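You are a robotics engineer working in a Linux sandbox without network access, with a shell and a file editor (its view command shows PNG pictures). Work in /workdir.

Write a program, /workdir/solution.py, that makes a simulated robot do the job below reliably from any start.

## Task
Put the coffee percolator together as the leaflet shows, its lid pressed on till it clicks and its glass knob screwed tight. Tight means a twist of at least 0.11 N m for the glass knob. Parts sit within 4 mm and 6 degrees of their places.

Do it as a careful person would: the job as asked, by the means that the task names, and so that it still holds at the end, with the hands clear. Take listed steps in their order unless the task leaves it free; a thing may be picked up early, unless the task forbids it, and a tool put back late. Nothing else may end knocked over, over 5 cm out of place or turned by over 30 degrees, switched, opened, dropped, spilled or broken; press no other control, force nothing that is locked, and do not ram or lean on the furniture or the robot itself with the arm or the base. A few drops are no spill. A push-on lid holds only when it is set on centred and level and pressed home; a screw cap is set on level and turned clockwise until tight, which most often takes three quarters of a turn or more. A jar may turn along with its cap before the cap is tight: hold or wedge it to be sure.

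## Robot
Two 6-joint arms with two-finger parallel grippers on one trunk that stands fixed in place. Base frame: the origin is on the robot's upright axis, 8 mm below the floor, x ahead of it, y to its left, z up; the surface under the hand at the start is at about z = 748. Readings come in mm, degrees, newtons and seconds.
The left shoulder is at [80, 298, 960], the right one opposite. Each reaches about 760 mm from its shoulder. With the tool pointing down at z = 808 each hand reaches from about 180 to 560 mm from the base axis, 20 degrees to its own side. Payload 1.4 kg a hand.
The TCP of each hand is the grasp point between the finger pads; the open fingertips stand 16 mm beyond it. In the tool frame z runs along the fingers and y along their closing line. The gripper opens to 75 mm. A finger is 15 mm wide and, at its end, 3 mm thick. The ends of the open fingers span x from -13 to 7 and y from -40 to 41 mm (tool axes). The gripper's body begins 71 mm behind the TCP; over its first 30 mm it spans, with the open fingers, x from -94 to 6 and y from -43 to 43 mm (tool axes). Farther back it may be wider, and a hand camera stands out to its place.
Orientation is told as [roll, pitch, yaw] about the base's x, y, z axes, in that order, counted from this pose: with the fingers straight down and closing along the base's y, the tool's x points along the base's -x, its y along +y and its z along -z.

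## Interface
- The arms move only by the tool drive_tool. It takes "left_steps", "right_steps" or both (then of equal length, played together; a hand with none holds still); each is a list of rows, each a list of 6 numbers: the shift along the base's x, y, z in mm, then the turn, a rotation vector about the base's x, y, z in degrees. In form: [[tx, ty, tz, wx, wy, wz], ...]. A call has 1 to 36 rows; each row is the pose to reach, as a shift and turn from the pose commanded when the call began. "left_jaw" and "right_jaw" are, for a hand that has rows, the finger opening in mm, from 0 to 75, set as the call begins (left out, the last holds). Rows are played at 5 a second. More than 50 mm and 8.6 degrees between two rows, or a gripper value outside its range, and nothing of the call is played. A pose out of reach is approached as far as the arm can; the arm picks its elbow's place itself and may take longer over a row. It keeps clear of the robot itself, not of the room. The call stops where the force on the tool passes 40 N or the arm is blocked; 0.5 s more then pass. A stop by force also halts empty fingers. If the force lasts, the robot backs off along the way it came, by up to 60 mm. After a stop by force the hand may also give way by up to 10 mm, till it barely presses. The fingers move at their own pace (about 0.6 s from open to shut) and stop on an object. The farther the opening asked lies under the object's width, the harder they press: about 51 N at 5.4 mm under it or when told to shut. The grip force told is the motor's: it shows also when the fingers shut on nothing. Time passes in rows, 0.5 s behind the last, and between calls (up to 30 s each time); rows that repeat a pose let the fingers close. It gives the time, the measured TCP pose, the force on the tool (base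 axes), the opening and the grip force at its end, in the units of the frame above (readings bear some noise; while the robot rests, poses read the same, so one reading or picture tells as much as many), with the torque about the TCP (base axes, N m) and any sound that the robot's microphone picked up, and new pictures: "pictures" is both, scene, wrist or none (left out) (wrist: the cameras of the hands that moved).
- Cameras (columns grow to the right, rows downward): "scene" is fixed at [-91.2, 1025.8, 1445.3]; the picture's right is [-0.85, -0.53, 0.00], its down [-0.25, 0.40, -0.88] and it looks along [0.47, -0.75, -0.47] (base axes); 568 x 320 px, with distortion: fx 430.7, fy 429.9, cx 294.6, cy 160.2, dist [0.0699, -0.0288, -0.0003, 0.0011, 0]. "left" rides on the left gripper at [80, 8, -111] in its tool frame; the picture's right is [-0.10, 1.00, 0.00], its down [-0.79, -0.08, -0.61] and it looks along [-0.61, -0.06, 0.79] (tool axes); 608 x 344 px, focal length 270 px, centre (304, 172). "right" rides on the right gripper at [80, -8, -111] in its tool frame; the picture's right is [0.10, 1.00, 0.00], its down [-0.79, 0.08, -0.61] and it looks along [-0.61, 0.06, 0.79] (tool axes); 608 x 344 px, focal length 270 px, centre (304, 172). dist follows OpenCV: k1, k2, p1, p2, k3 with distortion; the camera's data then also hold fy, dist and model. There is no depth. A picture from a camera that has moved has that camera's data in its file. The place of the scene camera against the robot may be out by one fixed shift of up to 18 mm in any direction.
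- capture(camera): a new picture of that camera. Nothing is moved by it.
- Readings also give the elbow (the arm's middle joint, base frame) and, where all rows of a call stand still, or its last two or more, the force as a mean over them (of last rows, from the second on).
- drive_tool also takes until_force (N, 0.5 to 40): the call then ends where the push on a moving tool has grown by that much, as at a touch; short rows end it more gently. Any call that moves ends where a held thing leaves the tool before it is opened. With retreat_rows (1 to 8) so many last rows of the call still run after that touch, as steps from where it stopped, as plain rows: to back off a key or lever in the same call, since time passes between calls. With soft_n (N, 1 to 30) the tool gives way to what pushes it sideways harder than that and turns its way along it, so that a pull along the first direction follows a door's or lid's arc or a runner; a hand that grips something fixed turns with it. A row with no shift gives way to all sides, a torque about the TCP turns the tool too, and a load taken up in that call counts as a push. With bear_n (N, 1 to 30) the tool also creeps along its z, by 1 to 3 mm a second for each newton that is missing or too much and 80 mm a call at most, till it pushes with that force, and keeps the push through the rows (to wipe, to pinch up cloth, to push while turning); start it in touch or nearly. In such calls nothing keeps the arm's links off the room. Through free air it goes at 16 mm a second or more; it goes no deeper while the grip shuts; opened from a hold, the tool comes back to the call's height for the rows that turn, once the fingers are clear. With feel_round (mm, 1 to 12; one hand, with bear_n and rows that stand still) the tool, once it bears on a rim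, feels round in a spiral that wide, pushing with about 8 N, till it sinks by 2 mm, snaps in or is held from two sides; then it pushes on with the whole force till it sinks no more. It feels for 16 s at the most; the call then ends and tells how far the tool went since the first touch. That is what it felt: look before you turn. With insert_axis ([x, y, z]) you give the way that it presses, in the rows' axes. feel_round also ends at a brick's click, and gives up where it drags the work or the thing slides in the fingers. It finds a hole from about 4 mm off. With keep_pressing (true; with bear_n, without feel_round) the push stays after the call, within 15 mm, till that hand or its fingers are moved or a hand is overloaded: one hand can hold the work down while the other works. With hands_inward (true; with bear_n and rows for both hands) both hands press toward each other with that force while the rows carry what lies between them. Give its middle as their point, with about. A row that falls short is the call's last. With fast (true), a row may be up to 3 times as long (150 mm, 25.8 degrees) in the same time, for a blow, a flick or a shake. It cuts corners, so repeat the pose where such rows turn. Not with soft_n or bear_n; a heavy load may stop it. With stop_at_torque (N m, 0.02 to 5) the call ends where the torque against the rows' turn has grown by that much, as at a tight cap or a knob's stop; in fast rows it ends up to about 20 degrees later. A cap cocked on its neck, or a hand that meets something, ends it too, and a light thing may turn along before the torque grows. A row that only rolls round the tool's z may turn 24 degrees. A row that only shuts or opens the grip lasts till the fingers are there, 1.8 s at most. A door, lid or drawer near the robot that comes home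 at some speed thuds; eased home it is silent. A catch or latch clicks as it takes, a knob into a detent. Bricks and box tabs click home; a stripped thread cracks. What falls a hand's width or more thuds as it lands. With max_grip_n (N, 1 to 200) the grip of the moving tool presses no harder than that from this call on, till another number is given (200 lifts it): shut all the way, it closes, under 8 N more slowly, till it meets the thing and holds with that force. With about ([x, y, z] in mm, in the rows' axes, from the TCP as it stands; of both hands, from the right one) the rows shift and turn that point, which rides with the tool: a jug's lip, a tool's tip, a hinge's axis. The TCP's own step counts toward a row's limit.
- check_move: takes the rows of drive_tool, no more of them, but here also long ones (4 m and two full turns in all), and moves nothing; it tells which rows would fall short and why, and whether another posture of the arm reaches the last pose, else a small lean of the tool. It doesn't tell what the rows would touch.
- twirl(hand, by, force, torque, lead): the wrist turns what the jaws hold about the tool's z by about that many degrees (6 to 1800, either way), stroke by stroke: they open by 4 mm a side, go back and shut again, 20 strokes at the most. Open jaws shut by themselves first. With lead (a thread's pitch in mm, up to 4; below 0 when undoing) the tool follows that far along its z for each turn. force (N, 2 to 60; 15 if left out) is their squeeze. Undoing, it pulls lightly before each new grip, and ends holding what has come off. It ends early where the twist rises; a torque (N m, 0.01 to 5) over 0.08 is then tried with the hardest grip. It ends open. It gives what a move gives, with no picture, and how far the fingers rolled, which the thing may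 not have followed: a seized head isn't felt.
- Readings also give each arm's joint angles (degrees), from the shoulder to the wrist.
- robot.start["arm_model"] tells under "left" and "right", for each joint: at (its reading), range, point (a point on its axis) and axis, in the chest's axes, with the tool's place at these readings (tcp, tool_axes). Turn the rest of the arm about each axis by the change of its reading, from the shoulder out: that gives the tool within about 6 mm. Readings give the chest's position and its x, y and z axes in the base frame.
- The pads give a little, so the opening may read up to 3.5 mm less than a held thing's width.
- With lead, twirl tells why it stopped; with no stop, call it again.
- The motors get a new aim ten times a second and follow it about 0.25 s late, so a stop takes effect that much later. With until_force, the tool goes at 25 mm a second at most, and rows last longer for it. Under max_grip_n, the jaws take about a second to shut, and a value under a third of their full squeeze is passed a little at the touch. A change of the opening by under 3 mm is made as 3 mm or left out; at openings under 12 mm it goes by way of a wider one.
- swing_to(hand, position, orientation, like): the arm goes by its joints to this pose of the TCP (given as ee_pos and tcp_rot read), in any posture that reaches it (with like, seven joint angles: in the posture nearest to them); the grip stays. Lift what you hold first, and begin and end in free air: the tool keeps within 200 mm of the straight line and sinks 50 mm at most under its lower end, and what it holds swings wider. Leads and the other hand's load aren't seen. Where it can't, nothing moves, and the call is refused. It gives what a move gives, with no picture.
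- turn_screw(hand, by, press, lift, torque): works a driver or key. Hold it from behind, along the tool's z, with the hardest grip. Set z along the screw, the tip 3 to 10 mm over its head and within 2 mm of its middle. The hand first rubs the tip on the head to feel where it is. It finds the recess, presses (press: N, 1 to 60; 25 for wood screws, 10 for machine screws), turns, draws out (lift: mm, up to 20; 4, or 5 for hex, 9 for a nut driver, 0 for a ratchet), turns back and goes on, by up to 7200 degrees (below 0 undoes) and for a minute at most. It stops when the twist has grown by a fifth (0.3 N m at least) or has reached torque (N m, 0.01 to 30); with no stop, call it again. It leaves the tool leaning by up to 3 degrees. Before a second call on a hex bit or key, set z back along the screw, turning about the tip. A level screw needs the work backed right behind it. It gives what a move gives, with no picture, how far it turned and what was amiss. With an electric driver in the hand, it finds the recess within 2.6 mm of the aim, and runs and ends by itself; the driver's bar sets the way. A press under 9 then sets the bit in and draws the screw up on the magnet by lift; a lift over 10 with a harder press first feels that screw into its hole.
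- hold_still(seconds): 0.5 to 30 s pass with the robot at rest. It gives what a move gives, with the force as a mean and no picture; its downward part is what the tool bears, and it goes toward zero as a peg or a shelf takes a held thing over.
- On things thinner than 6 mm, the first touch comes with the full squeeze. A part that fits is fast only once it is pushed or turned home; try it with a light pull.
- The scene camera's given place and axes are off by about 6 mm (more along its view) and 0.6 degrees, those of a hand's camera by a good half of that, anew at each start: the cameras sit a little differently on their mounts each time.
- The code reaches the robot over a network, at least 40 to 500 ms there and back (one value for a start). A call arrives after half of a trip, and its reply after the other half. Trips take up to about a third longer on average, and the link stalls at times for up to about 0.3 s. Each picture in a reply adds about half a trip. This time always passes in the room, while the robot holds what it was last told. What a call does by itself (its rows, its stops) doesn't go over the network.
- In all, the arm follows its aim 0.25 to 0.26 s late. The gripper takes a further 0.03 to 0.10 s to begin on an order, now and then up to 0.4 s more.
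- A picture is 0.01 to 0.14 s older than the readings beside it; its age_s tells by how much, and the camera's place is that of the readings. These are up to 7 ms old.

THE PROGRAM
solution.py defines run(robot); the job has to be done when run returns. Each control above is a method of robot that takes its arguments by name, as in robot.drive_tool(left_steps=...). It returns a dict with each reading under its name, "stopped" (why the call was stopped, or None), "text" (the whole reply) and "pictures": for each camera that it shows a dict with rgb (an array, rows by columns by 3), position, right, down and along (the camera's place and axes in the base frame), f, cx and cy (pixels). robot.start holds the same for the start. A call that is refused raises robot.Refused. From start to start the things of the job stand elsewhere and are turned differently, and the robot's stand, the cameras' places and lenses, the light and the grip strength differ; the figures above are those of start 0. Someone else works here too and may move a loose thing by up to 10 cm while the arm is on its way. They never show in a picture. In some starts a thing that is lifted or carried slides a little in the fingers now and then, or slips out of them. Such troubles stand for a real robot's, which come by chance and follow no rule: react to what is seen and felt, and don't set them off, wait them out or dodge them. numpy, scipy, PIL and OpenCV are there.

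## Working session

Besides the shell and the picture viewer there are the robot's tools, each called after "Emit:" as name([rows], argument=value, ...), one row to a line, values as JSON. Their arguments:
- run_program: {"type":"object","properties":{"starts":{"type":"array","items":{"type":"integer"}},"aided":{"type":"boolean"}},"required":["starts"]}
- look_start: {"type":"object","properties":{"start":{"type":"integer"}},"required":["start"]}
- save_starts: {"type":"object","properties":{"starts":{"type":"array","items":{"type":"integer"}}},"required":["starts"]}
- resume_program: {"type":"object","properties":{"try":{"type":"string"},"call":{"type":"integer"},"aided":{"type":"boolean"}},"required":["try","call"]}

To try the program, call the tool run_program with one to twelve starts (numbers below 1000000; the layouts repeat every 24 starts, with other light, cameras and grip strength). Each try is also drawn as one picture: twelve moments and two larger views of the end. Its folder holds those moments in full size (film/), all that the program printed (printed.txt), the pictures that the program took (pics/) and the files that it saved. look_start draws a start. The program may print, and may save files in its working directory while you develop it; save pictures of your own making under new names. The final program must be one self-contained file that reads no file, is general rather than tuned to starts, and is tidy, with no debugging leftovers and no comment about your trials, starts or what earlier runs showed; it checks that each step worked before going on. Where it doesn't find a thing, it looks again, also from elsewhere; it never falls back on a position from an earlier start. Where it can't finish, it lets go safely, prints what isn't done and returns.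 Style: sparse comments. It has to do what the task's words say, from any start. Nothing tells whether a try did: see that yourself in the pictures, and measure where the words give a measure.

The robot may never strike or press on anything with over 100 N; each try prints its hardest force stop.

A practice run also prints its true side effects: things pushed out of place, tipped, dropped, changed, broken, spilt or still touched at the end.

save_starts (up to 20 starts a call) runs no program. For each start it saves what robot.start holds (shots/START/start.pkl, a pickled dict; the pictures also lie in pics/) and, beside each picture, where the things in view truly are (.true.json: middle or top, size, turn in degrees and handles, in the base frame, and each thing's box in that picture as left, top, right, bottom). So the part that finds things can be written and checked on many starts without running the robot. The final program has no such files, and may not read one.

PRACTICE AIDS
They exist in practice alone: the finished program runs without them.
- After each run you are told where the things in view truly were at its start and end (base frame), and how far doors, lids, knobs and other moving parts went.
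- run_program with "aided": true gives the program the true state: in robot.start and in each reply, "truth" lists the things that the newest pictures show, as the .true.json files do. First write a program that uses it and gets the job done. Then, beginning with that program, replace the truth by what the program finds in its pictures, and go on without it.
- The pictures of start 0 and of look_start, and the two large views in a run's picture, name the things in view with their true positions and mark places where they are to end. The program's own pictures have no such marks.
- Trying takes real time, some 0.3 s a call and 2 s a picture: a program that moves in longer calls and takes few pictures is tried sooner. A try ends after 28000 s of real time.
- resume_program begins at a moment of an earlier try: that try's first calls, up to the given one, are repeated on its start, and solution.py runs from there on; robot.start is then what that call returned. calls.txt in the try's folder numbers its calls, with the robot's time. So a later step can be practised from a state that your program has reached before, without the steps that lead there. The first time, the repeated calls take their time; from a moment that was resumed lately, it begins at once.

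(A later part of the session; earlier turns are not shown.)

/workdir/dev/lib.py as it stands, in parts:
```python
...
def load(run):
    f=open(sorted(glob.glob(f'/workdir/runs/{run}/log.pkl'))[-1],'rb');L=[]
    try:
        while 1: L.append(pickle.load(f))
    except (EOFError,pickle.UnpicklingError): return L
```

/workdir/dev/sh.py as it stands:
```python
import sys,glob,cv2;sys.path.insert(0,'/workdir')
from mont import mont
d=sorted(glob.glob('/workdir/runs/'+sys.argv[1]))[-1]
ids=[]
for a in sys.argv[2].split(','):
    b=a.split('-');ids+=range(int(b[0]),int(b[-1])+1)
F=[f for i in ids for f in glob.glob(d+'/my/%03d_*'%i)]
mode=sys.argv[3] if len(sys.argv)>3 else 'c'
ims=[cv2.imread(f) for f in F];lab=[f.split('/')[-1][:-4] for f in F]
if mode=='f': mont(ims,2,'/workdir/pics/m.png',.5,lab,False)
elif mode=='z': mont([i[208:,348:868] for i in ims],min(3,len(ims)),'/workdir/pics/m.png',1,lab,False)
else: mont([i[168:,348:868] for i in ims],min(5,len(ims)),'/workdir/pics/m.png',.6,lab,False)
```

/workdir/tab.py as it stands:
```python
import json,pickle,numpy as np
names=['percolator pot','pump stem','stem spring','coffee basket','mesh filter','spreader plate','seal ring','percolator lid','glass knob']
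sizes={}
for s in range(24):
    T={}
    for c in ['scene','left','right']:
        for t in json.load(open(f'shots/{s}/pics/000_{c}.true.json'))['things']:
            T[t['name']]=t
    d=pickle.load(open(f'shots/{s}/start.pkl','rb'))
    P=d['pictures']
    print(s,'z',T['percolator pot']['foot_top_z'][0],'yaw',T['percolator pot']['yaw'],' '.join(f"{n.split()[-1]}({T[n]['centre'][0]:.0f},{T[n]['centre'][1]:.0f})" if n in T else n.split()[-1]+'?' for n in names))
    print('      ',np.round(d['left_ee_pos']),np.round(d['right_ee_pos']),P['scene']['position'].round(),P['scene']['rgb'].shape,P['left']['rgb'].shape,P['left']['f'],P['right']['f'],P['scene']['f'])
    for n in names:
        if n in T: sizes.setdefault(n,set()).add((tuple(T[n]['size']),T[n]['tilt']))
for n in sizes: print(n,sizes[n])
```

View /workdir/start0/pics/000_scene.png

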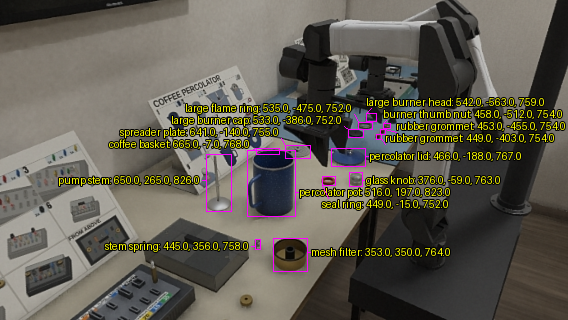

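```bash
cd /workdir && cat runs/015_start42/log.txt | cut -c1-260; ls runs/015_start42; python3 tab.py
```

```text
  find pot 0.5 [415.59 -54.59 747.29] 0.71
  find lid 0.63 [ 521.79 -252.76  746.83] 0.87
  find filter 0.72 [405.19 135.66 747.42] 0.78
  find seal ring 0.49 [682.15 -79.66 747.38] 0.75
  find basket 0.72 [537.83 174.37 747.61] 0.69
  find plate 0.76 [ 683.99 -201.73  747.61] 0.76
  find stem 0.6 [631.    12.93 748.16] 0.74
  find knob 0.44 [ 411.71 -213.28  747.73] 0.53
  find spring 0.54 [347.11  66.13 747.81] 0.58
table 747.8 handle 333
stem left cost 2.83 pitch 48.0 31.1
#1  pre 0.67 [ 0.83 -0.15  0.3   0.05  0.05 -0.05] [ 1.46 -0.04 -0.11] [0.]
#2  at 0.59 [ 0.94 -0.35  0.32  0.07  0.04 -0.08] tip [ -3.2    0.76 126.93]
  grip 6.7 43.5
#3  held 0.57 [-0.01 -0.23  1.24 -0.26 -0.27  0.  ] [-0.   -0.21]
  find pot 0.32 [415.31 -51.35 747.79] 0.71
#4#5  align [ 6.42 -7.42  4.45] tilt 1.66 [0.65, 0.75, 0.72] [ 0.65  0.   -0.11  0.04 -0.04 -0.04] T[ -6.4   5.4 152. ] t1
#6#7  align [ 0.45  0.02 -1.49] tilt 0.3 [0.64, 0.76, 0.76] [ 0.71 -0.27  0.12 -0.   -0.03 -0.06] T[ -2.4  -0.6 159. ] t0
#8#9  align [ 5.09 -3.18  1.53] tilt 0.63 [0.56, 0.72] [-0.15 -0.01 -1.28  0.05  0.07 -0.05] T[-5.4  2.4  7. ] t1
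#10#11  align [ 0.7   0.17 -0.97] tilt 0.31 [0.55, 0.72] [ 0.09 -0.46 -1.3   0.05  0.06 -0.  ] T[-2.4  0.4  9. ] t1
  dip [-0.82  1.1  -6.15]
  down [-1.52  0.93  3.83]
#12#13   true T[-2.4  0.4  4. ] t0 T[-2.4  0.4  4. ] t0
  find pot 0.35 [416.17 -52.01 747.84] 0.58
#14#15  inspect [-1.4   0.65  2.95] 0.07 stem [-1.57  0.6   2.95] [0.65, 0.74] T[-2.4  0.4  4. ] t0 T[-2.4  0.4  4. ] t0
spring right cost 5.99 pitch 20.0 83.8
#16  pre 0.44 [ 0.14  0.06 -0.25  0.    0.01 -0.  ] [ 0.89 -0.13  0.19] [0.1]
#17  at 0.42 [ 0.27 -0.14 -0.4  -0.01  0.01  0.  ] tip [-2.01 -1.17  6.39]
  grip 13.7 11.5
#18  held 0.26 [ 3.77  0.14 -0.05 -0.48 -1.53 -0.01] [ 0.01 -0.31]
  find pot 0.48 [416.92 -56.33 748.01] 0.74
#19  held 0.71 [ 1.21  0.28  0.44  0.01 -0.09 -0.  ] [ 0.01 -0.17]
#20#21  align [ 1.83  1.28 -0.9 ] tilt 0.45 [0.4, 0.79, 0.75, 0.48] [ 0.    0.24  0.05 -0.08  0.12  0.1 ] T[ -7.4  -3.6 167. ] t2
#22  held 0.63 [ 1.4   0.38 -1.62 -0.23  1.14 -0.  ] [0.01 0.03]
#23#24  align [-1.06  0.46  2.56] tilt 1.36 [0.63, 0.69, 0.76, 0.53] [ 0.89 -0.13  1.26 -0.11  0.14  0.06] T[ -5.4  -2.6 167. ] t2
#25  held 0.56 [ 0.77  0.1  -0.43 -0.18 -0.07 -0.  ] [0.01 0.05]
#26#27  align [ 0.35  0.1  -0.4 ] tilt 1.05 [0.58, 0.48, 0.75, 0.52] [ 0.81 -0.11  1.45 -0.17  0.13  0.08] T[ -6.4  -2.6 170. ] t2
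  dip [-1.12 -0.86 -9.58]
  down [ -1.04  -0.51 125.83]
#28#29   true T[ -7.4  -2.6 133. ] t7 T[-5.4 -1.6  4. ] t2
  find pot 0.41 [416.57 -55.46 748.15] 0.71
#30#31  inspect [-1.34  0.78 69.11] 0.01 stem [-1.3   0.51  3.81] [0.74, 0.75, 0.0] T[-2.4  0.4 70. ] t0 T[-2.4  0.4  4. ] t0
basket left cost 0.54 pitch 28.0 128.2
#32  pre 0.64 [ 0.9  -0.34  1.09  0.05  0.1  -0.02] [1.4  1.01 0.18] [0.35]
#33  at 0.63 [ 1.1  -0.2   1.59  0.09  0.07 -0.05] tip [-1.91 -0.01 18.52]
  grip 12.9 36.0
#34  held 0.75 [-0.15 -0.38  0.05  0.2  -0.36 -0.  ] [ 0.   -0.41]
  find pot 0.39 [417.21 -55.01 748.2 ] 0.74
#35  held 0.75 [-0.11  0.06  0.13  0.06 -0.04 -0.  ] [ 0.   -0.38]
#36#37  align [-0.8   0.87  1.53] tilt 0.46 [0.69, 0.75, 0.71, 0.73] [ 0.53 -0.01  1.81  0.17 -0.08 -0.12] T[ -2.4   0.4 165. ] t1
#38  held 0.75 [ 0.24 -0.02 -0.23  0.19 -0.02 -0.  ] [ 0.   -0.39]
#39#40  align [1.09 0.54 0.17] tilt 0.92 [0.54, 0.75, 0.7, 0.75] [ 0.25 -0.07  1.13 -0.02 -0.08 -0.03] T[ -4.4   1.4 165. ] t1
#41  held 0.75 [ 0.2   0.06 -0.01  0.21 -0.15 -0.  ] [ 0.   -0.38]
#42#43  align [ 0.31 -0.05  0.6 ] tilt 0.58 [0.69, 0.76, 0.69, 0.76] [ 0.36 -0.2   1.55  0.19 -0.1  -0.1 ] T[ -3.4   1.4 165. ] t1
  dip [ -1.33   0.69 -12.39]
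  down [ -0.16   0.07 121.85]
#44#45   true T[ -2.4   2.4 121. ] t1 T[-2.4  1.4  4. ] t0
  find pot 0.27 [416.94 -54.11 748.22] 0.62
#46#47  inspect [-0.27  0.96 90.21] 0.27 stem [-0.36  1.06  4.13] [0.68, 0.65, 0.82] T[-2.4  1.4 90. ] t0 T[-2.4  1.4  4. ] t0
filter left cost 0.54 pitch 28.0 160.5
#48  pre 0.72 [ 0.5  -0.36  0.96  0.02 -0.   -0.  ] [0.65 1.29 0.23] [0.41]
#49  at 0.77 [ 0.58 -0.44  1.12  0.03 -0.05 -0.02] tip [ 0.06 -0.81 14.85]
  grip 21.5 25.5
#50  held 0.82 [-0.26 -0.17  0.18  0.03  0.05  0.  ] [ 0.   -0.26]
  find pot 0.29 [416.21 -54.04 748.12] 0.73
#51  held 0.81 [ 0.01 -0.05  0.   -0.09 -0.08 -0.  ] [ 0.  -0.3]
#52#53  align [ 1.02 -1.73  4.04] tilt 0.13 [0.76, 0.8, 0.77, 0.77] [ 0.76 -0.21  1.3  -0.   -0.03 -0.06] T[ -2.4   3.4 146. ] t0
#54  held 0.79 [ 0.16 -0.08 -0.16  0.04  0.    0.  ] [ 0.   -0.31]
#55#56  align [0.75 0.52 0.58] tilt 1.04 [0.69, 0.56, 0.75, 0.74] [ 0.66 -0.6   1.36  0.02 -0.07 -0.07] T[ -2.4   1.4 149. ] t1
#57  held 0.8 [ 0.18  0.08 -0.01  0.2  -0.15  0.  ] [ 0.  -0.3]
#58#59  align [ 0.28 -0.01  0.49] tilt 0.72 [0.68, 0.56, 0.75, 0.74] [ 0.65 -0.72  1.37  0.1  -0.02 -0.03] T[ -2.4   1.4 149. ] t1
#60  held 0.77 [ 0.17 -0.06 -0.12 -0.01  0.08 -0.  ] [ 0.   -0.33]
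#61#62  align [-0.53 -0.08 -0.52] tilt 0.23 [0.76, 0.76, 0.76, 0.75] [ 0.55 -0.46  1.48  0.02  0.01  0.  ] T[ -0.4   1.4 135. ] t0
  dip [ -1.     1.47 -10.24]
  down [  0.49   0.97 106.25]
#63#64   true T[ -1.4   2.4 106. ] t0 T[-2.4  1.4  4. ] t0
  find pot 0.28 [416.01 -53.83 748.21] 0.69
#65#66  inspect [-0.52  2.14 90.93] 0.46 stem [-0.99  1.26  4.38] [0.73, 0.75, 0.77] T[-1.4  2.4 93. ] t0 T[-2.4  1.4  4. ] t0
plate right cost 12.18 pitch 40.0 194.4
#67  pre 0.34 [ 0.62  0.17  0.08  0.02  0.01 -0.02] [ 1.63 -0.85  0.12] [0.04]
#68  at 0.38 [ 0.68  0.17 -0.56 -0.02 -0.04  0.02] tip [-1.27  1.58  8.59]
  grip 19.6 36.5
#69  held 0.4 [-0.05  0.26  1.14  1.25  1.2  -0.  ] [-0.02  0.25]
  find pot 0.37 [415.3  -56.44 748.09] 0.67
#70  held 0.48 [ 0.51  0.09  0.09 -0.97  0.03  0.  ] [-0.01  0.41]
#71#72  align [2.52 0.12 4.65] tilt 0.72 [0.41, 0.49, 0.69, 0.45] [ 0.57  0.02  0.24 -0.07  0.09  0.08] T[ -8.4  -3.6 162. ] t2
#73  held 0.45 [-0.69 -0.29  0.71 -0.36 -0.58  0.  ] [-0.    0.17]
#74#75  align [ 0.36  0.88 -2.26] tilt 2.69 [0.4, 0.65, 0.72, 0.46] [ 0.58  0.26  0.56 -0.18  0.08  0.05] T[ -6.4  -4.6 167. ] t3
#76  held 0.74 [-0.01 -0.02  0.13 -0.   -0.21 -0.  ] [-0.01  0.26]
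#77#78  align [0.23 0.12 2.22] tilt 2.32 [0.44, 0.74, 0.7, 0.43] [ 0.43  0.13  0.53 -0.04  0.06 -0.02] T[ -6.4  -2.6 162. ] t2
#79  held 0.72 [ 0.1  -0.03 -0.03 -0.14 -0.   -0.  ] [-0.    0.26]
#80#81  align [0.1  0.48 1.99] tilt 2.48 [0.44, 0.73, 0.71, 0.44] [ 0.25  0.19  0.43 -0.13 -0.04  0.12] T[ -5.4  -3.6 163. ] t2
#82  held 0.74 [ 0.13 -0.04 -0.07 -0.09  0.02  0.  ] [-0.    0.24]
#83#84  align [0.39 0.3  1.93] tilt 2.38 [0.46, 0.74, 0.7, 0.43] [ 0.2   0.11  0.14 -0.08  0.01  0.07] T[ -6.4  -2.6 162. ] t2
  dip [ 1.52  1.72 -3.93]
  down [  1.73   1.42 135.85]
#85#86   true T[ -3.4  -1.6 136. ] t1 T[-2.4  0.4  4. ] t1
  find pot 0.26 [415.96 -55.47 748.24] 0.64
#87#88  inspect [  0.04   1.19 129.99] 0.13 stem [0.15 1.3  4.13] [0.69, 0.64, 0.84] T[ -1.4   1.4 130. ] t0 T[-1.4  1.4  4. ] t0
lid right cost 0.0 pitch 24.0 305.1
#89  pre 0.83 [ 0.59  0.12 -0.12 -0.06  0.07  0.02] [ 2.38 -0.24  0.22] [0.57]
#90  at 0.76 [ 0.72  0.3   0.26 -0.13  0.05  0.06] tip [-1.34 -0.2  23.38]
  grip 25.2 32.7
#91  held 0.77 [-0.4  -0.11 -0.37  0.06  0.25 -0.  ] [ 0.01 -0.07]
  find pot 0.32 [415.59 -53.45 748.08] 0.73
#92  held 0.76 [ 0.18  0.09 -0.16  0.04 -0.06 -0.  ] [0.01 0.  ]
#93#94  align [3.64 0.04 4.83] tilt 0.74 [0.51, 0.77, 0.78, 0.63] [ 0.23 -0.07  0.37  0.04  0.01  0.01] T[ -6.4   0.4 153. ] t1
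#95  held 0.74 [ 0.06  0.04  0.01  0.02 -0.02 -0.  ] [0.01 0.05]
#96#97  align [ 1.25 -1.23 -0.86] tilt 0.71 [0.61, 0.75, 0.79, 0.63] [0.38 0.45 0.55 0.02 0.08 0.07] T[ -3.4   0.4 159. ] t1
#98  held 0.76 [ 0.19  0.04 -0.08  0.12 -0.15 -0.  ] [0.01 0.06]
#99#100  align [ 0.42  0.3  -0.78] tilt 1.3 [0.76, 0.76, 0.78, 0.65] [ 0.25  0.56  0.38 -0.    0.12  0.01] T[ -2.4  -0.6 158. ] t1
  dip [-1.4  -0.49 -9.9 ]
  down [  0.21   0.98 145.99]
#101#102   true T[ -2.4  -0.6 141. ] t5 T[-1.4  1.4  4. ] t0
  find pot 0.25 [415.82 -53.44 748.09] 0.47
#103#104  inspect [ -0.48   0.54 141.11] 0.23 stem [-0.36  2.1   4.13] [0.71, 0.0, 0.59] T[ -2.4  -0.6 141. ] t5 T[-1.4  1.4  4. ] t0
seal ring right cost 16.3 pitch 48.0 338.0
#105  pre 0.44 [ 0.32  0.16  0.04 -0.    0.07 -0.01] [ 0.98 -0.11  0.06] [0.13]
#106  at 0.39 [ 0.58  0.18 -0.03 -0.02  0.02  0.02] tip [-1.15 -0.27  3.93]
  grip 27.0 7.3
#107  held 0.45 [-0.64  0.52  1.84 -1.69  0.07  0.  ] [0.03 0.8 ]
  find pot 0.35 [416.47 -55.74 747.94] 0.51
#108  held 0.43 [-0.4   1.06  0.33 -0.33 -0.01 -0.  ] [0.03 1.9 ]
#109#110  align [ 2.05 -0.21  0.47] tilt 0.97 [0.32, 0.46, 0.8, 0.38] [-0.74  0.23 -1.06 -0.06  0.04 -0.08] T[ -3.4  -2.6 181. ] t2
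#111  held 0.47 [-1.11 -0.76  0.27  0.1   0.4  -0.  ] [0.02 2.23]
#112#113  align [ 1.64  2.3  -0.3 ] tilt 2.17 [0.37, 0.46, 0.73, 0.5] [ 0.15  0.17 -0.28 -0.09 -0.07 -0.  ] T[ -0.4  -3.6 183. ] t2
#114  held 0.55 [-1.29 -0.91  0.11 -3.06  3.8   0.  ] [0.01 1.57]
#115#116  align [1.5  1.6  1.77] tilt 6.87 [0.58, 0.61, 0.72, 0.6] [ 1.04  0.48 -0.14  0.06 -0.04  0.  ] T[ -1.4  -1.6 184. ] t1
#117  held 0.55 [-0.26 -1.21 -0.04 -0.01  0.29 -0.  ] [-0.    0.31]
#118#119  align [-1.65 -0.79 -4.66] tilt 6.12 [0.37, 0.46, 0.8, 0.42] [ 0.25  0.44  0.18 -0.02  0.02 -0.01] T[  0.6   0.4 190. ] t2
#120  held 0.56 [-1.59  0.93  0.08  0.41  0.12  0.  ] [-0.    1.89]
#121#122  align [-0.33 -0.39 -5.84] tilt 6.66 [0.27, 0.48, 0.82, 0.32] [-0.31  0.02  0.06 -0.02  0.02 -0.02] T[ -0.4  -0.6 191. ] t2
  dip [-0.24 -0.33 -9.1 ]
  down [  2.67   3.29 178.36]
#123#124   true T[  1.6   0.4 181. ] t1 T[-0.4  1.4  4. ] t0
  find pot 0.27 [416.64 -53.75 747.99] 0.45
#125#126  inspect [  0.97  -0.12 162.69] 0.94 stem [-0.74  2.37  4.18] [0.66, 0.0, 0.38] T[  1.6  -1.6 159. ] t33 T[-0.4  1.4  4. ] t0
knob right cost 0.0 pitch 24.0 435.9
#127  pre 0.03 [ 0.07  0.14  0.04 -0.01  0.    0.  ] [ 0.33 -0.48  0.09] [0.]
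#128  at 0.07 [-0.11  0.14 -0.49 -0.02 -0.02  0.01] tip [-1.28 -0.42  8.88]
  grip 0.0 14.4
#129  held 0.02 [ 0.98  0.04  0.59 -0.12  0.53  0.  ] [ 0.  -0.2]
  find pot 0.24 [419.13 -54.69 747.91] 0.49
#130  held 0.21 [-1.01  1.1   0.54  0.09  0.02 -0.  ] [0.   1.12]
#131#132  align [ 0.01  0.94 -1.72] tilt 0.69 [0.16, 0.23, 0.84, 0.39] [-0.02  0.01 -0.08 -0.03  0.07  0.06] T[ -17.4 -220.6    0. ] t0
#133  held 0.22 [ 1.42 -0.39 -0.24 -1.39  0.52  0.  ] [0.02 0.62]
#134#135  align [-1.89  2.65  1.51] tilt 0.88 [0.76, 0.25, 0.82, 0.39] [ 0.84 -0.48  1.06  0.05  0.2   0.02] T[ -17.4 -220.6    0. ] t0
#136  held 0.2 [-0.15 -0.64 -0.1  -0.13 -0.47 -0.  ] [ 0.03 -0.01]
#137#138  align [0.81 1.28 1.57] tilt 1.53 [0.75, 0.19, 0.82, 0.39] [ 0.93 -0.41  0.87  0.08  0.15  0.03] T[ -17.4 -220.6    0. ] t0
#139  held 0.18 [ 0.51 -0.18  0.5   0.58  0.29  0.  ] [-0.   -0.61]
#140#141  align [-0.03  0.72  1.01] tilt 2.05 [0.81, 0.21, 0.84, 0.39] [ 0.73 -0.01  1.62  0.02  0.21  0.05] T[ -17.4 -220.6    0. ] t0
#142  held 0.17 [ 1.04  0.06 -0.12  0.37 -0.47 -0.  ] [ 0.   -1.96]
#143#144  align [ 0.72 -0.07  0.83] tilt 2.9 [0.83, 0.2, 0.85, 0.42] [ 0.96 -0.06  1.51  0.05  0.2   0.02] T[ -17.4 -220.6    0. ] t0
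  dip [-0.56  0.23 -4.65]
  down [ -0.17  -0.44 177.85]
#145#146   true T[ -17.4 -220.6    0. ] t0 T[-0.4  1.4  4. ] t0
  find pot 0.28 [416.72 -52.54 747.8 ] 0.5
#147#148  inspect [ -1.73  -1.91 171.61] 0.16 stem [-1.4   2.81  4.18] [0.7, 0.0, 0.3] T[ -17.4 -220.6    0. ] t0 T[-0.4  2.4  4. ] t0
calls.txt
film
film.png
log.pkl
log.txt
my
pics
printed.txt
solution.py
0 z 748.0 yaw 87.0 pot(516,197) stem(650,265) spring(445,356) basket(665,-7) filter(353,350) plate(641,-140) ring(449,-15) lid(466,-188) knob(376,-59)
       [ 293.  270. 1016.] [ 398. -306.  883.] [ -91. 1026. 1445.] (320, 568, 3) (344, 608, 3) 270.5 270.5 430.7
1 z 746.0 yaw -77.0 pot(616,92) stem(465,58) spring(374,140) basket(509,265) filter(362,267) plate(620,-122) ring(428,157) lid(442,-160) knob(363,51)
       [ 317.  234. 1014.] [ 269.  -42. 1016.] [  36. -676. 1072.] (320, 568, 3) (344, 608, 3) 270.5 270.5 430.7
2 z 745.0 yaw 9.0 pot(585,31) stem(652,197) spring(384,-170) basket(452,301) filter(424,112) plate(636,-101) ring(474,201) lid(492,-122) knob(446,6)
       [ 299.  150. 1013.] [ 273. -446. 1013.] [ 156.  734. 1232.] (320, 568, 3) (344, 608, 3) 270.5 270.5 375.7
3 z 744.0 yaw 28.0 pot(621,-90) stem(741,76) spring(478,-138) basket(490,202) filter(459,39) plate(739,-279) ring(446,-191) lid(553,-288) knob(556,94)
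       [ 282.  435. 1010.] [ 244. -488. 1009.] [ 402.  159. 1887.] (320, 568, 3) (344, 608, 3) 270.5 270.5 430.7
4 z 750.0 yaw -154.0 pot(650,-44) stem(778,105) spring(477,-219) basket(633,148) filter(494,170) plate(732,-283) ring(447,-30) lid(514,-330) knob(455,-102)
       [ 259.   90. 1018.] [ 289. -170. 1018.] [   39. -1156.  1230.] (320, 568, 3) (344, 608, 3) 270.5 270.5 430.7
5 z 743.0 yaw -8.0 pot(495,-147) stem(703,98) spring(417,129) basket(547,7) filter(528,150) plate(693,-213) ring(702,-111) lid(534,-307) knob(378,-344)
       [ 280.  429. 1010.] [ 275. -187. 1011.] [ 383.  234. 1803.] (320, 568, 3) (344, 608, 3) 270.5 270.5 411.0
6 z 747.0 yaw -19.0 pot(573,-56) stem(678,258) spring(421,62) basket(517,212) filter(378,289) plate? ring(548,88) lid(388,-205) knob(316,11)
       [ 241.  487. 1013.] [ 268.  -59. 1016.] [ 281.  919. 1172.] (320, 568, 3) (344, 608, 3) 270.5 270.5 430.7
7 z 746.0 yaw 4.0 pot(559,49) stem(628,299) spring(349,106) basket(505,238) filter(357,322) plate(638,-91) ring(298,199) lid(483,-127) knob(391,41)
       [ 278.  288. 1014.] [ 399. -307.  883.] [ -35.  737. 1137.] (320, 568, 3) (344, 608, 3) 270.5 270.5 430.7
8 z 735.0 yaw 8.0 pot(609,73) stem(650,308) spring(603,181) basket(465,257) filter(336,222) plate(610,-95) ring(328,19) lid(450,-207) knob(363,131)
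       [ 294.  263. 1003.] [ 267.  -40. 1004.] [ 175.  842. 1083.] (320, 568, 3) (344, 608, 3) 270.5 270.5 430.7
9 z 742.0 yaw -111.0 pot(718,206) stem(510,266) spring(734,386) basket(552,8) filter(430,171) plate(851,104) ring(563,138) lid(751,-116) knob(627,-55)
       [ 326.  277. 1010.] [ 399. -299.  883.] [-140.  572. 1165.] (320, 568, 3) (344, 608, 3) 270.5 270.5 430.7
10 z 744.0 yaw 99.0 pot(534,40) stem(670,37) spring(409,131) basket(472,245) filter(346,296) plate(629,-115) ring(397,51) lid(479,-168) knob(355,146)
       [ 308.  253. 1012.] [ 398. -304.  883.] [ 290.  831. 1242.] (320, 568, 3) (344, 608, 3) 270.5 270.5 377.7
11 z 736.0 yaw 171.0 pot(593,-104) stem(403,-86) spring(703,70) basket(533,46) filter(379,105) plate(667,-264) ring(523,-293) lid(377,-282) knob(390,-175)
       [ 272.   50. 1007.] [ 327. -220. 1006.] [ 399.  734. 1078.] (320, 568, 3) (344, 608, 3) 270.5 270.5 430.7
12 z 745.0 yaw -94.0 pot(521,-94) stem(650,-156) spring(382,-129) basket(570,77) filter(392,159) plate(574,-345) ring(384,-10) lid(406,-370) knob(374,-194)
       [ 259.   76. 1014.] [ 296. -156. 1012.] [  28. -804. 1274.] (320, 568, 3) (344, 608, 3) 270.5 270.5 380.0
13 z 747.0 yaw -33.0 pot(598,10) stem(630,184) spring(331,75) basket(473,221) filter(325,323) plate(609,-161) ring(335,-37) lid(435,-192) knob(440,23)
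       [ 321.  235. 1016.] [ 284. -430. 1012.] [ 132. -892. 1112.] (320, 568, 3) (344, 608, 3) 270.5 270.5 430.7
14 z 748.0 yaw -146.0 pot(703,-53) stem(680,235) spring(498,44) basket(598,107) filter(480,252) plate(721,-235) ring(473,-49) lid(490,-183) knob(457,150)
       [ 249.  480. 1014.] [ 276. -444. 1014.] [ 380. -852. 1331.] (320, 568, 3) (344, 608, 3) 270.5 270.5 430.7
15 z 745.0 yaw -138.0 pot(555,-18) stem(606,227) spring(299,60) basket(489,154) filter(338,233) plate(608,-197) ring(389,12) lid(431,-219) knob(350,-111)
       [ 306.  140. 1013.] [ 258.  -98. 1013.] [ -14.  703. 1112.] (320, 568, 3) (344, 608, 3) 270.5 270.5 406.1
16 z 750.0 yaw 176.0 pot(674,57) stem(667,280) spring(439,132) basket(552,206) filter(423,226) plate(784,-154) ring(467,-105) lid(594,-112) knob(488,71)
       [ 285.  179. 1017.] [ 279. -432. 1015.] [ -66.  577. 1168.] (320, 568, 3) (344, 608, 3) 270.5 270.5 401.5
17 z 733.0 yaw -5.0 pot(521,-120) stem(691,-115) spring(501,-275) basket(664,63) filter(464,145) plate(680,-276) ring(364,-104) lid(398,-269) knob(542,-222)
       [ 266.   69. 1004.] [ 312. -240. 1002.] [  -53. -1090.  1233.] (320, 568, 3) (344, 608, 3) 270.5 270.5 430.7
18 z 741.0 yaw -73.0 pot(432,30) stem(627,-61) spring(465,177) basket(676,119) filter(556,184) plate(513,-251) ring(598,-164) lid(363,-173) knob(314,-67)
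       [ 281.  181. 1009.] [ 271. -447. 1006.] [ 322. 1111. 1307.] (320, 568, 3) (344, 608, 3) 270.5 270.5 430.7
19 z 741.0 yaw 180.0 pot(587,-112) stem(677,120) spring(420,-110) basket(560,24) filter(418,164) plate(656,-300) ring(355,-274) lid(467,-273) knob(417,-38)
       [ 282.  425. 1007.] [ 284. -174. 1009.] [ -64. -609. 1255.] (320, 568, 3) (344, 608, 3) 270.5 270.5 362.8
20 z 744.0 yaw -14.0 pot(691,-93) stem(715,56) spring(501,-142) basket(558,67) filter(435,67) plate(694,-269) ring(402,-152) lid(492,-340) knob(561,-215)
       [ 287.  422. 1011.] [ 279. -184. 1012.] [ -111. -1002.  1398.] (320, 568, 3) (344, 608, 3) 270.5 270.5 430.7
21 z 732.0 yaw -89.0 pot(430,-136) stem(551,56) spring(588,-86) basket(434,93) filter(275,85) plate(477,-326) ring(593,-215) lid(315,-349) knob(287,-197)
       [ 269.   59. 1002.] [ 300. -257.  999.] [ 180. -906. 1213.] (320, 568, 3) (344, 608, 3) 270.5 270.5 430.7
22 z 732.0 yaw -99.0 pot(539,24) stem(627,335) spring(452,193) basket(491,292) filter(353,323) plate(544,-148) ring(538,186) lid(364,-94) knob(390,68)
       [324. 231. 999.] [ 267.  -33. 1000.] [  96. -675. 1112.] (320, 568, 3) (344, 608, 3) 270.5 270.5 427.2
23 z 744.0 yaw 170.0 pot(517,-96) stem(649,38) spring(672,-246) basket(529,78) filter(386,163) plate(554,-238) ring(379,7) lid(377,-277) knob(369,-121)
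       [ 260.   74. 1015.] [ 281. -176. 1012.] [  15. -734. 1185.] (320, 568, 3) (344, 608, 3) 270.5 270.5 377.7
percolator pot {((186.0, 112.0, 150.0), 0)}
pump stem {((68.0, 68.0, 157.0), 0)}
stem spring {((15.0, 15.0, 20.0), 0)}
coffee basket {((90.0, 90.0, 40.0), 0)}
mesh filter {((79.0, 79.0, 33.0), 0)}
spreader plate {((92.0, 92.0, 14.0), 0)}
seal ring {((42.0, 42.0, 8.0), 0)}
percolator lid {((114.0, 114.0, 38.0), 0)}
glass knob {((41.0, 41.0, 31.0), 0)}
```

```bash
cd /workdir && python3 dev/sh.py 015_start42 99-104 f && cat runs/015_start42/printed.txt | head -30; head -5 runs/015_start42/calls.txt; tail -3 runs/015_start42/calls.txt; cat mont.py
```

```text
1 0.8 s swing_to
2 3.1 s drive_tool
3 3.2 s capture
4 4.0 s swing_to
5 6.0 s drive_tool
473 497.7 s drive_tool
474 497.7 s capture
475 497.8 s capture
import cv2,numpy as np
def mont(ims,cols,path,scale=1,labels=None,rgb=True):
    out=[]
    for k,i in enumerate(ims):
        i=np.ascontiguousarray(i[...,::-1] if rgb else i)
        if scale!=1: i=cv2.resize(i,None,fx=scale,fy=scale,interpolation=cv2.INTER_CUBIC if scale>1 else cv2.INTER_AREA)
        if labels is not None: cv2.putText(i,str(labels[k]),(4,14),0,0.45,(0,255,255),1,cv2.LINE_AA)
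        out.append(i)
    h=max(i.shape[0] for i in out);w=max(i.shape[1] for i in out)
    out=[cv2.copyMakeBorder(i,0,h-i.shape[0],0,w-i.shape[1],0) for i in out]
    while len(out)%cols: out.append(np.zeros_like(out[0]))
    cv2.imwrite(path,np.vstack([np.hstack(out[r:r+cols]) for r in range(0,len(out),cols)]))
```

View /workdir/pics/m.png

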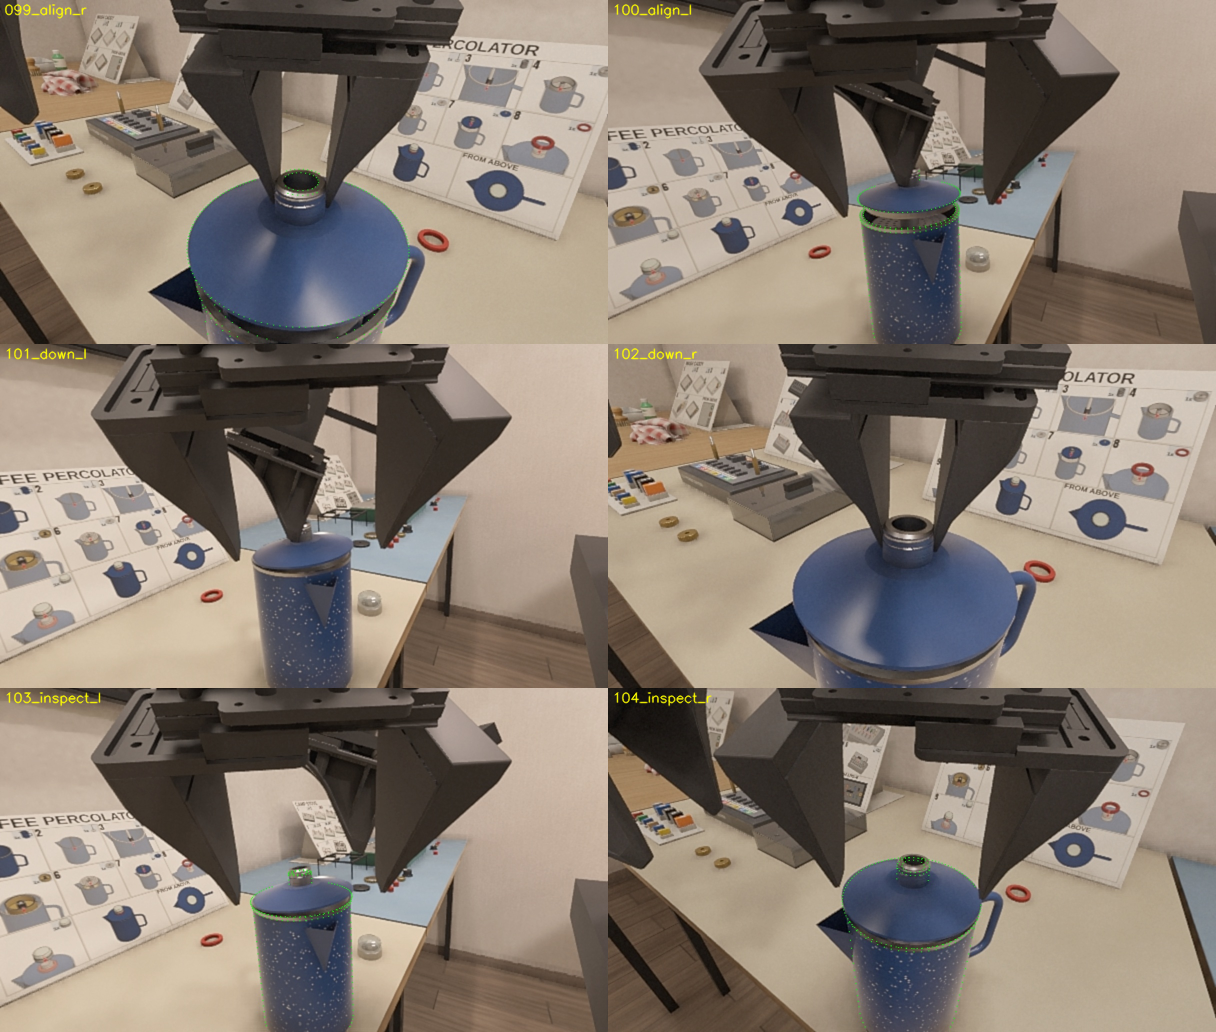

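Emit:
save_starts(starts=[48,49,50,51,52,53,54,55,56,57,58,59,60,61,62,63,64,65,66,67])

```text
shots/48: start.pkl, pics/000_scene.true.json, pics/000_right.true.json, pics/000_left.true.json
shots/49: start.pkl, pics/000_scene.true.json, pics/000_right.true.json, pics/000_left.true.json
shots/50: start.pkl, pics/000_scene.true.json, pics/000_right.true.json, pics/000_left.true.json
shots/51: start.pkl, pics/000_scene.true.json, pics/000_right.true.json, pics/000_left.true.json
shots/52: start.pkl, pics/000_scene.true.json, pics/000_right.true.json, pics/000_left.true.json
shots/53: start.pkl, pics/000_scene.true.json, pics/000_right.true.json, pics/000_left.true.json
shots/54: start.pkl, pics/000_scene.true.json, pics/000_right.true.json, pics/000_left.true.json
shots/55: start.pkl, pics/000_scene.true.json, pics/000_right.true.json, pics/000_left.true.json
shots/56: start.pkl, pics/000_scene.true.json, pics/000_right.true.json, pics/000_left.true.json
shots/57: start.pkl, pics/000_scene.true.json, pics/000_right.true.json, pics/000_left.true.json
shots/58: start.pkl, pics/000_scene.true.json, pics/000_right.true.json, pics/000_left.true.json
shots/59: start.pkl, pics/000_scene.true.json, pics/000_right.true.json, pics/000_left.true.json
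shots/60: start.pkl, pics/000_scene.true.json, pics/000_right.true.json, pics/000_left.true.json
shots/61: start.pkl, pics/000_scene.true.json, pics/000_right.true.json, pics/000_left.true.json
shots/62: start.pkl, pics/000_scene.true.json, pics/000_right.true.json, pics/000_left.true.json
shots/63: start.pkl, pics/000_scene.true.json, pics/000_right.true.json, pics/000_left.true.json
shots/64: start.pkl, pics/000_scene.true.json, pics/000_right.true.json, pics/000_left.true.json
shots/65: start.pkl, pics/000_scene.true.json, pics/000_right.true.json, pics/000_left.true.json
shots/66: start.pkl, pics/000_scene.true.json, pics/000_right.true.json, pics/000_left.true.json
shots/67: start.pkl, pics/000_scene.true.json, pics/000_right.true.json, pics/000_left.true.json
```

```bash
cd /workdir && cat tab.py; df -h . | tail -1
```

```text
import json,pickle,numpy as np
names=['percolator pot','pump stem','stem spring','coffee basket','mesh filter','spreader plate','seal ring','percolator lid','glass knob']
sizes={}
for s in range(24):
    T={}
    for c in ['scene','left','right']:
        for t in json.load(open(f'shots/{s}/pics/000_{c}.true.json'))['things']:
            T[t['name']]=t
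    d=pickle.load(open(f'shots/{s}/start.pkl','rb'))
    P=d['pictures']
    print(s,'z',T['percolator pot']['foot_top_z'][0],'yaw',T['percolator pot']['yaw'],' '.join(f"{n.split()[-1]}({T[n]['centre'][0]:.0f},{T[n]['centre'][1]:.0f})" if n in T else n.split()[-1]+'?' for n in names))
    print('      ',np.round(d['left_ee_pos']),np.round(d['right_ee_pos']),P['scene']['position'].round(),P['scene']['rgb'].shape,P['left']['rgb'].shape,P['left']['f'],P['right']['f'],P['scene']['f'])
    for n in names:
        if n in T: sizes.setdefault(n,set()).add((tuple(T[n]['size']),T[n]['tilt']))
for n in sizes: print(n,sizes[n])
/dev/vda        252G  2.2G   79G   3% /
```

```bash
cd /workdir && cat > dev/layouts.py <<'E'
import json,glob,os,numpy as np,pickle
names=['percolator pot','pump stem','stem spring','coffee basket','mesh filter','spreader plate','seal ring','percolator lid','glass knob']
def lay(s):
    T={}
    for c in ['scene','left','right']:
        for t in json.load(open(f'/workdir/shots/{s}/pics/000_{c}.true.json'))['things']: T[t['name']]=t
    return T
S=sorted(int(os.path.basename(d)) for d in glob.glob('/workdir/shots/*'))
if __name__=='__main__':
  for s in S:
    T=lay(s);B=lay(s%24)
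    n=[k for k in names if k in T and k in B]
    a=np.array([complex(*B[k]['centre'][:2]) for k in n]);b=np.array([complex(*T[k]['centre'][:2]) for k in n])
    r=((b-b.mean())*np.conj(a-a.mean())).sum();r/=abs(r)
    d={k.split()[-1]:min(abs(complex(*T[k]['centre'][:2])-complex(60,y)) for y in(300,-300)) for k in names if k in T}
    print(s,'rot %.0f res %.0f'%(np.angle(r,1),abs(b-b.mean()-r*(a-a.mean())).max()),'pot',round(d['pot']),{k:round(v) for k,v in d.items() if v>640 and k!='pot'})
E
python3 dev/layouts.py
```

```text
0 rot -0 res 0 pot 467 {'basket': 672}
1 rot -0 res 0 pot 594 {}
2 rot -0 res 0 pot 590 {}
3 rot -0 res 0 pot 599 {'stem': 717, 'plate': 679}
4 rot -0 res 0 pot 643 {'stem': 744, 'plate': 672}
5 rot 0 res 0 pot 461 {'stem': 674, 'ring': 669}
6 rot 0 res 0 pot 568 {}
7 rot 0 res 0 pot 559 {}
8 rot 0 res 0 pot 594 {}
9 rot 0 res 0 pot 665 {'spring': 679, 'plate': 815, 'lid': 715}
10 rot 0 res 0 pot 541 {'stem': 664}
11 rot -0 res 0 pot 568 {'spring': 683}
12 rot -0 res 0 pot 505 {}
13 rot -0 res 0 pot 611 {}
14 rot 0 res 0 pot 689 {'plate': 664}
15 rot -0 res 0 pot 570 {}
16 rot -0 res 0 pot 660 {'plate': 739}
17 rot -0 res 0 pot 495 {'stem': 658, 'basket': 649}
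18 rot 0 res 0 pot 460 {'basket': 642}
19 rot -0 res 0 pot 560 {'stem': 643}
20 rot 0 res 0 pot 664 {'stem': 699}
21 rot 0 res 0 pot 405 {}
22 rot -0 res 0 pot 553 {}
23 rot -0 res 0 pot 500 {'stem': 645}
48 rot -0 res 0 pot 467 {'basket': 672}
49 rot -0 res 0 pot 594 {}
50 rot -0 res 1 pot 486 {}
51 rot -0 res 1 pot 554 {'stem': 668}
52 rot 0 res 1 pot 600 {'stem': 695}
53 rot 0 res 0 pot 461 {'stem': 674, 'ring': 669}
54 rot 0 res 0 pot 568 {}
55 rot 0 res 0 pot 559 {}
56 rot 0 res 0 pot 594 {}
57 rot -45 res 1 pot 555 {'spring': 717}
58 rot 0 res 0 pot 541 {'stem': 664}
59 rot 0 res 1 pot 632 {'spring': 714, 'plate': 662}
60 rot -0 res 1 pot 505 {}
61 rot 0 res 1 pot 567 {}
62 rot -0 res 1 pot 531 {}
63 rot -0 res 0 pot 570 {}
64 rot -0 res 1 pot 617 {'plate': 689}
65 rot -0 res 0 pot 495 {'stem': 658, 'basket': 649}
66 rot 0 res 0 pot 460 {'basket': 642}
67 rot 0 res 1 pot 627 {'stem': 686, 'plate': 652}
```

Emit:
save_starts(starts=[68,69,70,71,75,76,77,81,83,86,88,90,92,99,100,105,107,112,114,129])

```text
shots/68: start.pkl, pics/000_scene.true.json, pics/000_right.true.json, pics/000_left.true.json
shots/69: start.pkl, pics/000_scene.true.json, pics/000_right.true.json, pics/000_left.true.json
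shots/70: start.pkl, pics/000_scene.true.json, pics/000_right.true.json, pics/000_left.true.json
shots/71: start.pkl, pics/000_scene.true.json, pics/000_right.true.json, pics/000_left.true.json
shots/75: start.pkl, pics/000_scene.true.json, pics/000_right.true.json, pics/000_left.true.json
shots/76: start.pkl, pics/000_scene.true.json, pics/000_right.true.json, pics/000_left.true.json
shots/77: start.pkl, pics/000_scene.true.json, pics/000_right.true.json, pics/000_left.true.json
shots/81: start.pkl, pics/000_scene.true.json, pics/000_right.true.json, pics/000_left.true.json
shots/83: start.pkl, pics/000_scene.true.json, pics/000_right.true.json, pics/000_left.true.json
shots/86: start.pkl, pics/000_scene.true.json, pics/000_right.true.json, pics/000_left.true.json
shots/88: start.pkl, pics/000_scene.true.json, pics/000_right.true.json, pics/000_left.true.json
shots/90: start.pkl, pics/000_scene.true.json, pics/000_right.true.json, pics/000_left.true.json
shots/92: start.pkl, pics/000_scene.true.json, pics/000_right.true.json, pics/000_left.true.json
shots/99: start.pkl, pics/000_scene.true.json, pics/000_right.true.json, pics/000_left.true.json
shots/100: start.pkl, pics/000_scene.true.json, pics/000_right.true.json, pics/000_left.true.json
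shots/105: start.pkl, pics/000_scene.true.json, pics/000_right.true.json, pics/000_left.true.json
shots/107: start.pkl, pics/000_scene.true.json, pics/000_right.true.json, pics/000_left.true.json
shots/112: start.pkl, pics/000_scene.true.json, pics/000_right.true.json, pics/000_left.true.json
shots/114: start.pkl, pics/000_scene.true.json, pics/000_right.true.json, pics/000_left.true.json
shots/129: start.pkl, pics/000_scene.true.json, pics/000_right.true.json, pics/000_left.true.json
```

```bash
cd /workdir && python3 dev/layouts.py | tail -20
```

```text
68 rot 0 res 0 pot 664 {'stem': 699}
69 rot -0 res 1 pot 542 {'spring': 696, 'ring': 663}
70 rot -0 res 0 pot 553 {}
71 rot -0 res 0 pot 500 {'stem': 645}
75 rot -0 res 0 pot 599 {'stem': 717, 'plate': 679}
76 rot 0 res 1 pot 600 {'stem': 695}
77 rot 0 res 0 pot 461 {'stem': 674, 'ring': 669}
81 rot -45 res 1 pot 558 {'spring': 686}
83 rot 0 res 1 pot 632 {'spring': 714, 'plate': 662}
86 rot 0 res 1 pot 578 {}
88 rot -0 res 1 pot 617 {'plate': 689}
90 rot 0 res 0 pot 460 {'basket': 642}
92 rot 0 res 0 pot 664 {'stem': 699}
99 rot -0 res 0 pot 599 {'stem': 717, 'plate': 679}
100 rot -0 res 0 pot 643 {'stem': 744, 'plate': 672}
105 rot -45 res 1 pot 555 {'spring': 717}
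107 rot 0 res 1 pot 632 {'spring': 714, 'plate': 662}
112 rot -0 res 1 pot 617 {'plate': 689}
114 rot 0 res 0 pot 460 {'basket': 642}
129 rot 0 res 1 pot 453 {}
```

```bash
cd /workdir && ls src runs; grep -l check_move src/* dev/* runs/*/solution.py; cat src/k.py | head -60; python3 - <<'E'
import pickle
d=pickle.load(open('shots/0/start.pkl','rb'))
m=d['arm_model']['left']
print(m)
print(d.keys())
E
```

```text
runs:
003_start1
004_start21
005_start13
005_start2
006_start9
007_start3
007_start4
008_start15
009_start15
010_start24
010_start25
010_start26
010_start27
010_start28
010_start29
010_start30
010_start31
010_start32
010_start33
010_start34
010_start35
011_start1
012_start40
012_start41
012_start42
013_start42
014_start42
015_start42

src:
k.py
v0.py
x0.py
x1.py
x2.py
x3.py
x4.py
x5.py
runs/006_start9/solution.py
import numpy as np
from scipy.spatial.transform import Rotation as Rot
R0=np.diag([-1.,1.,-1.])
def rv(v): return Rot.from_rotvec(v,degrees=True).as_matrix()
def rlog(R): return Rot.from_matrix(R).as_rotvec(degrees=True)
def rpy2R(r): return Rot.from_euler('xyz',r,degrees=True).as_matrix()@R0
def tool(head,pitch): return rv([0,0,head])@rv([0,-pitch,0])@R0
# internal joints: all in right-handed common convention, zero at the pose below
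PTS=np.array([[60,0,919.1],[80,0,960],[80,0,1224],[325,0,1284],[325,0,1210],[325,0,1210]],float)
AXS=np.array([[0,0,1],[0,1,0],[0,1,0],[0,1,0],[-1,0,0],[0,0,-1]],float)
TCP=np.array([281,0,1043.7])
def side(h): return 1 if h=='left' else -1
def toq(h,a):
    s=-side(h);return np.array([s*a[0],a[1],a[3]-90,a[4]-90,s*(a[5]-90),s*a[6]])
def fk(h,q,full=False):
    R=np.eye(3);t=np.array([0,300.*side(h),0]);A=[];P=[]
    for i in range(6):
        a=R@AXS[i];p=R@PTS[i]+t;A.append(a);P.append(p)
        Q=rv(a*q[i]);R=Q@R;t=Q@(t-p)+p
    x=R@TCP+t
    if full: return x,R@R0,np.array(A),np.array(P)
    return x,R@R0
def ik(h,p,R):
    W=np.array(p)-44*R[:,0]-166.3*R[:,2]-[60,300*side(h),960]
    q1=np.degrees(np.arctan2(W[1],W[0]));B=rv([0,0,-q1]);M=B@R@R0
    a,b,c=Rot.from_matrix(M).as_euler('YXZ',degrees=True)
    w=B@W+rv([0,a,0])@[0,0,74]-[20,0,0];d=np.hypot(w[0],w[2]);l1=264;l2=np.hypot(245,60)
    cs=(d*d+l1*l1-l2*l2)/(2*d*l1)
    q2=np.degrees(np.arctan2(w[0],w[2])-np.arccos(np.clip(cs,-1,1)))
    q3=np.degrees(np.arccos(np.clip((d*d-l1*l1-l2*l2)/(2*l1*l2),-1,1))-np.arctan2(245,60))
    return np.array([q1,q2,q3,a-q2-q3,-b,-c]),d
{'at': [6.53, 1.26, 0.0, 95.0, 83.05, 90.66, 6.39], 'range': [[-148.0, 173.0], [-88.0, 118.0], [0.0, 0.0], [2.0, 175.0], [-88.0, 88.0], [2.0, 178.0], [-118.0, 118.0]], 'point': [[60.0, 300.0, -40.9], [79.9, 297.7, 0.0], [79.9, 297.7, 0.0], [85.6, 297.0, 263.9], [334.1, 268.6, 296.9], [374.2, 264.0, 223.3], [335.5, 268.9, 187.6]], 'axis': [[0.0, 0.0, -1.0], [0.1137, 0.9935, 0.0], [0.0, 0.0, 0.0], [0.1137, 0.9935, 0.0], [0.1137, 0.9935, 0.0], [0.9934, -0.1137, 0.012], [-0.0133, -0.0101, 0.9999]], 'slides': [False, False, False, False, False, False, False], 'tcp': [293.2, 270.3, 56.0], 'tool_axes': [[-0.9999, 0.0025, -0.0132], [0.0023, 0.9999, 0.0101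], [0.0133, 0.0101, -0.9999]]}
dict_keys(['stopped', 'text', 'clock', 'left_ee_pos', 'left_tcp_rot', 'left_ft_force', 'left_wrist_torque', 'left_opening', 'left_grasp_force', 'left_joint angles', 'left_elbow', 'right_ee_pos', 'right_tcp_rot', 'right_ft_force', 'right_wrist_torque', 'right_opening', 'right_grasp_force', 'right_joint angles', 'right_elbow', 'chest position', 'chest axes', 'pictures', 'arm_model'])
```

```bash
cd /workdir && awk '$2>=303 && $2<=339' runs/015_start42/calls.txt | tr '\n' ';'; cat dev/taps.py; python3 - <<'E'
exec(open('/workdir/dev/lib.py').read())
L=load('015_start42')
V=[l for l in L if l[0]=='view']
v=[l for l in V if abs(l[2]['clock']-305.1)<.2][-1]
print(v[2]['text'][:600]); print([k for k in v[2]])
print([t for t in v[2]['truth'] if 'knob' in t['name'] or 'lid' in t['name']])
E
```

```text
274 303.0 s drive_tool;275 305.1 s drive_tool;276 305.1 s capture;277 305.2 s capture;278 308.4 s drive_tool;279 308.4 s capture;280 310.5 s drive_tool;281 311.5 s drive_tool;282 312.4 s drive_tool;283 312.5 s capture;284 314.6 s drive_tool;285 316.5 s drive_tool;286 316.6 s capture;287 318.8 s drive_tool;288 318.8 s capture;289 322.3 s drive_tool;290 323.9 s drive_tool;291 323.9 s capture;292 324.1 s capture;293 325.2 s drive_tool;294 325.2 s capture;295 325.4 s capture;296 326.5 s drive_tool;297 327.5 s drive_tool;298 328.5 s drive_tool;299 329.4 s drive_tool;300 329.5 s capture;301 329.6 s capture;302 331.3 s drive_tool;303 333.3 s drive_tool;304 333.3 s capture;305 333.4 s capture;306 334.9 s drive_tool;307 336.4 s drive_tool;308 338.0 s drive_tool;309 338.1 s capture;310 338.2 s capture;import sys;sys.path.insert(0,'/workdir')
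from dev.lib import *
from plot import panel
runs=sorted(glob.glob('runs/'+sys.argv[1]+'*'))
P=[]
D=[[l for l in load(r[5:]) if l[0]=='tap' and l[1]==h] for r in runs for h in('left','right')]
for j in range(6):
    S=[([np.sign(l[2][j])*l[3][j]+l[2][j]/TAP_GAIN for l in d if l[2][j]],[l[4][j]*np.sign(l[2][j]) for l in d if l[2][j]]) for d in D]
    if sum(len(s[0]) for s in S)>1: P.append(panel(S,f'J{j+1}',lines=False))
mont(P,3,'pics/m.png')
if len(sys.argv)>2:
    for l in D[int(sys.argv[2])][4:24]: print(l[2],l[4]*np.sign(l[2]),l[5])
taken
['stopped', 'text', 'clock', 'left_ee_pos', 'left_tcp_rot', 'left_ft_force', 'left_wrist_torque', 'left_opening', 'left_grasp_force', 'left_joint angles', 'left_elbow', 'right_ee_pos', 'right_tcp_rot', 'right_ft_force', 'right_wrist_torque', 'right_opening', 'right_grasp_force', 'right_joint angles', 'right_elbow', 'chest position', 'chest axes', 'truth', 'pictures', 'arm_model', "left joints allow a turn about the tool's z of", 'taken', "right joints allow a turn about the tool's z of", 'left_mean force', 'right_mean force']
[{'name': 'percolator lid', 'centre': [523.0, -252.0, 766.0], 'size': [114.0, 114.0, 38.0], 'yaw': -76.0, 'tilt': 0, 'foot_top_z': [747.0, 785.0]}, {'name': 'glass knob', 'centre': [413.0, -212.0, 763.0], 'size': [41.0, 41.0, 31.0], 'yaw': -80.0, 'tilt': 0, 'foot_top_z': [747.0, 778.0]}]
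```

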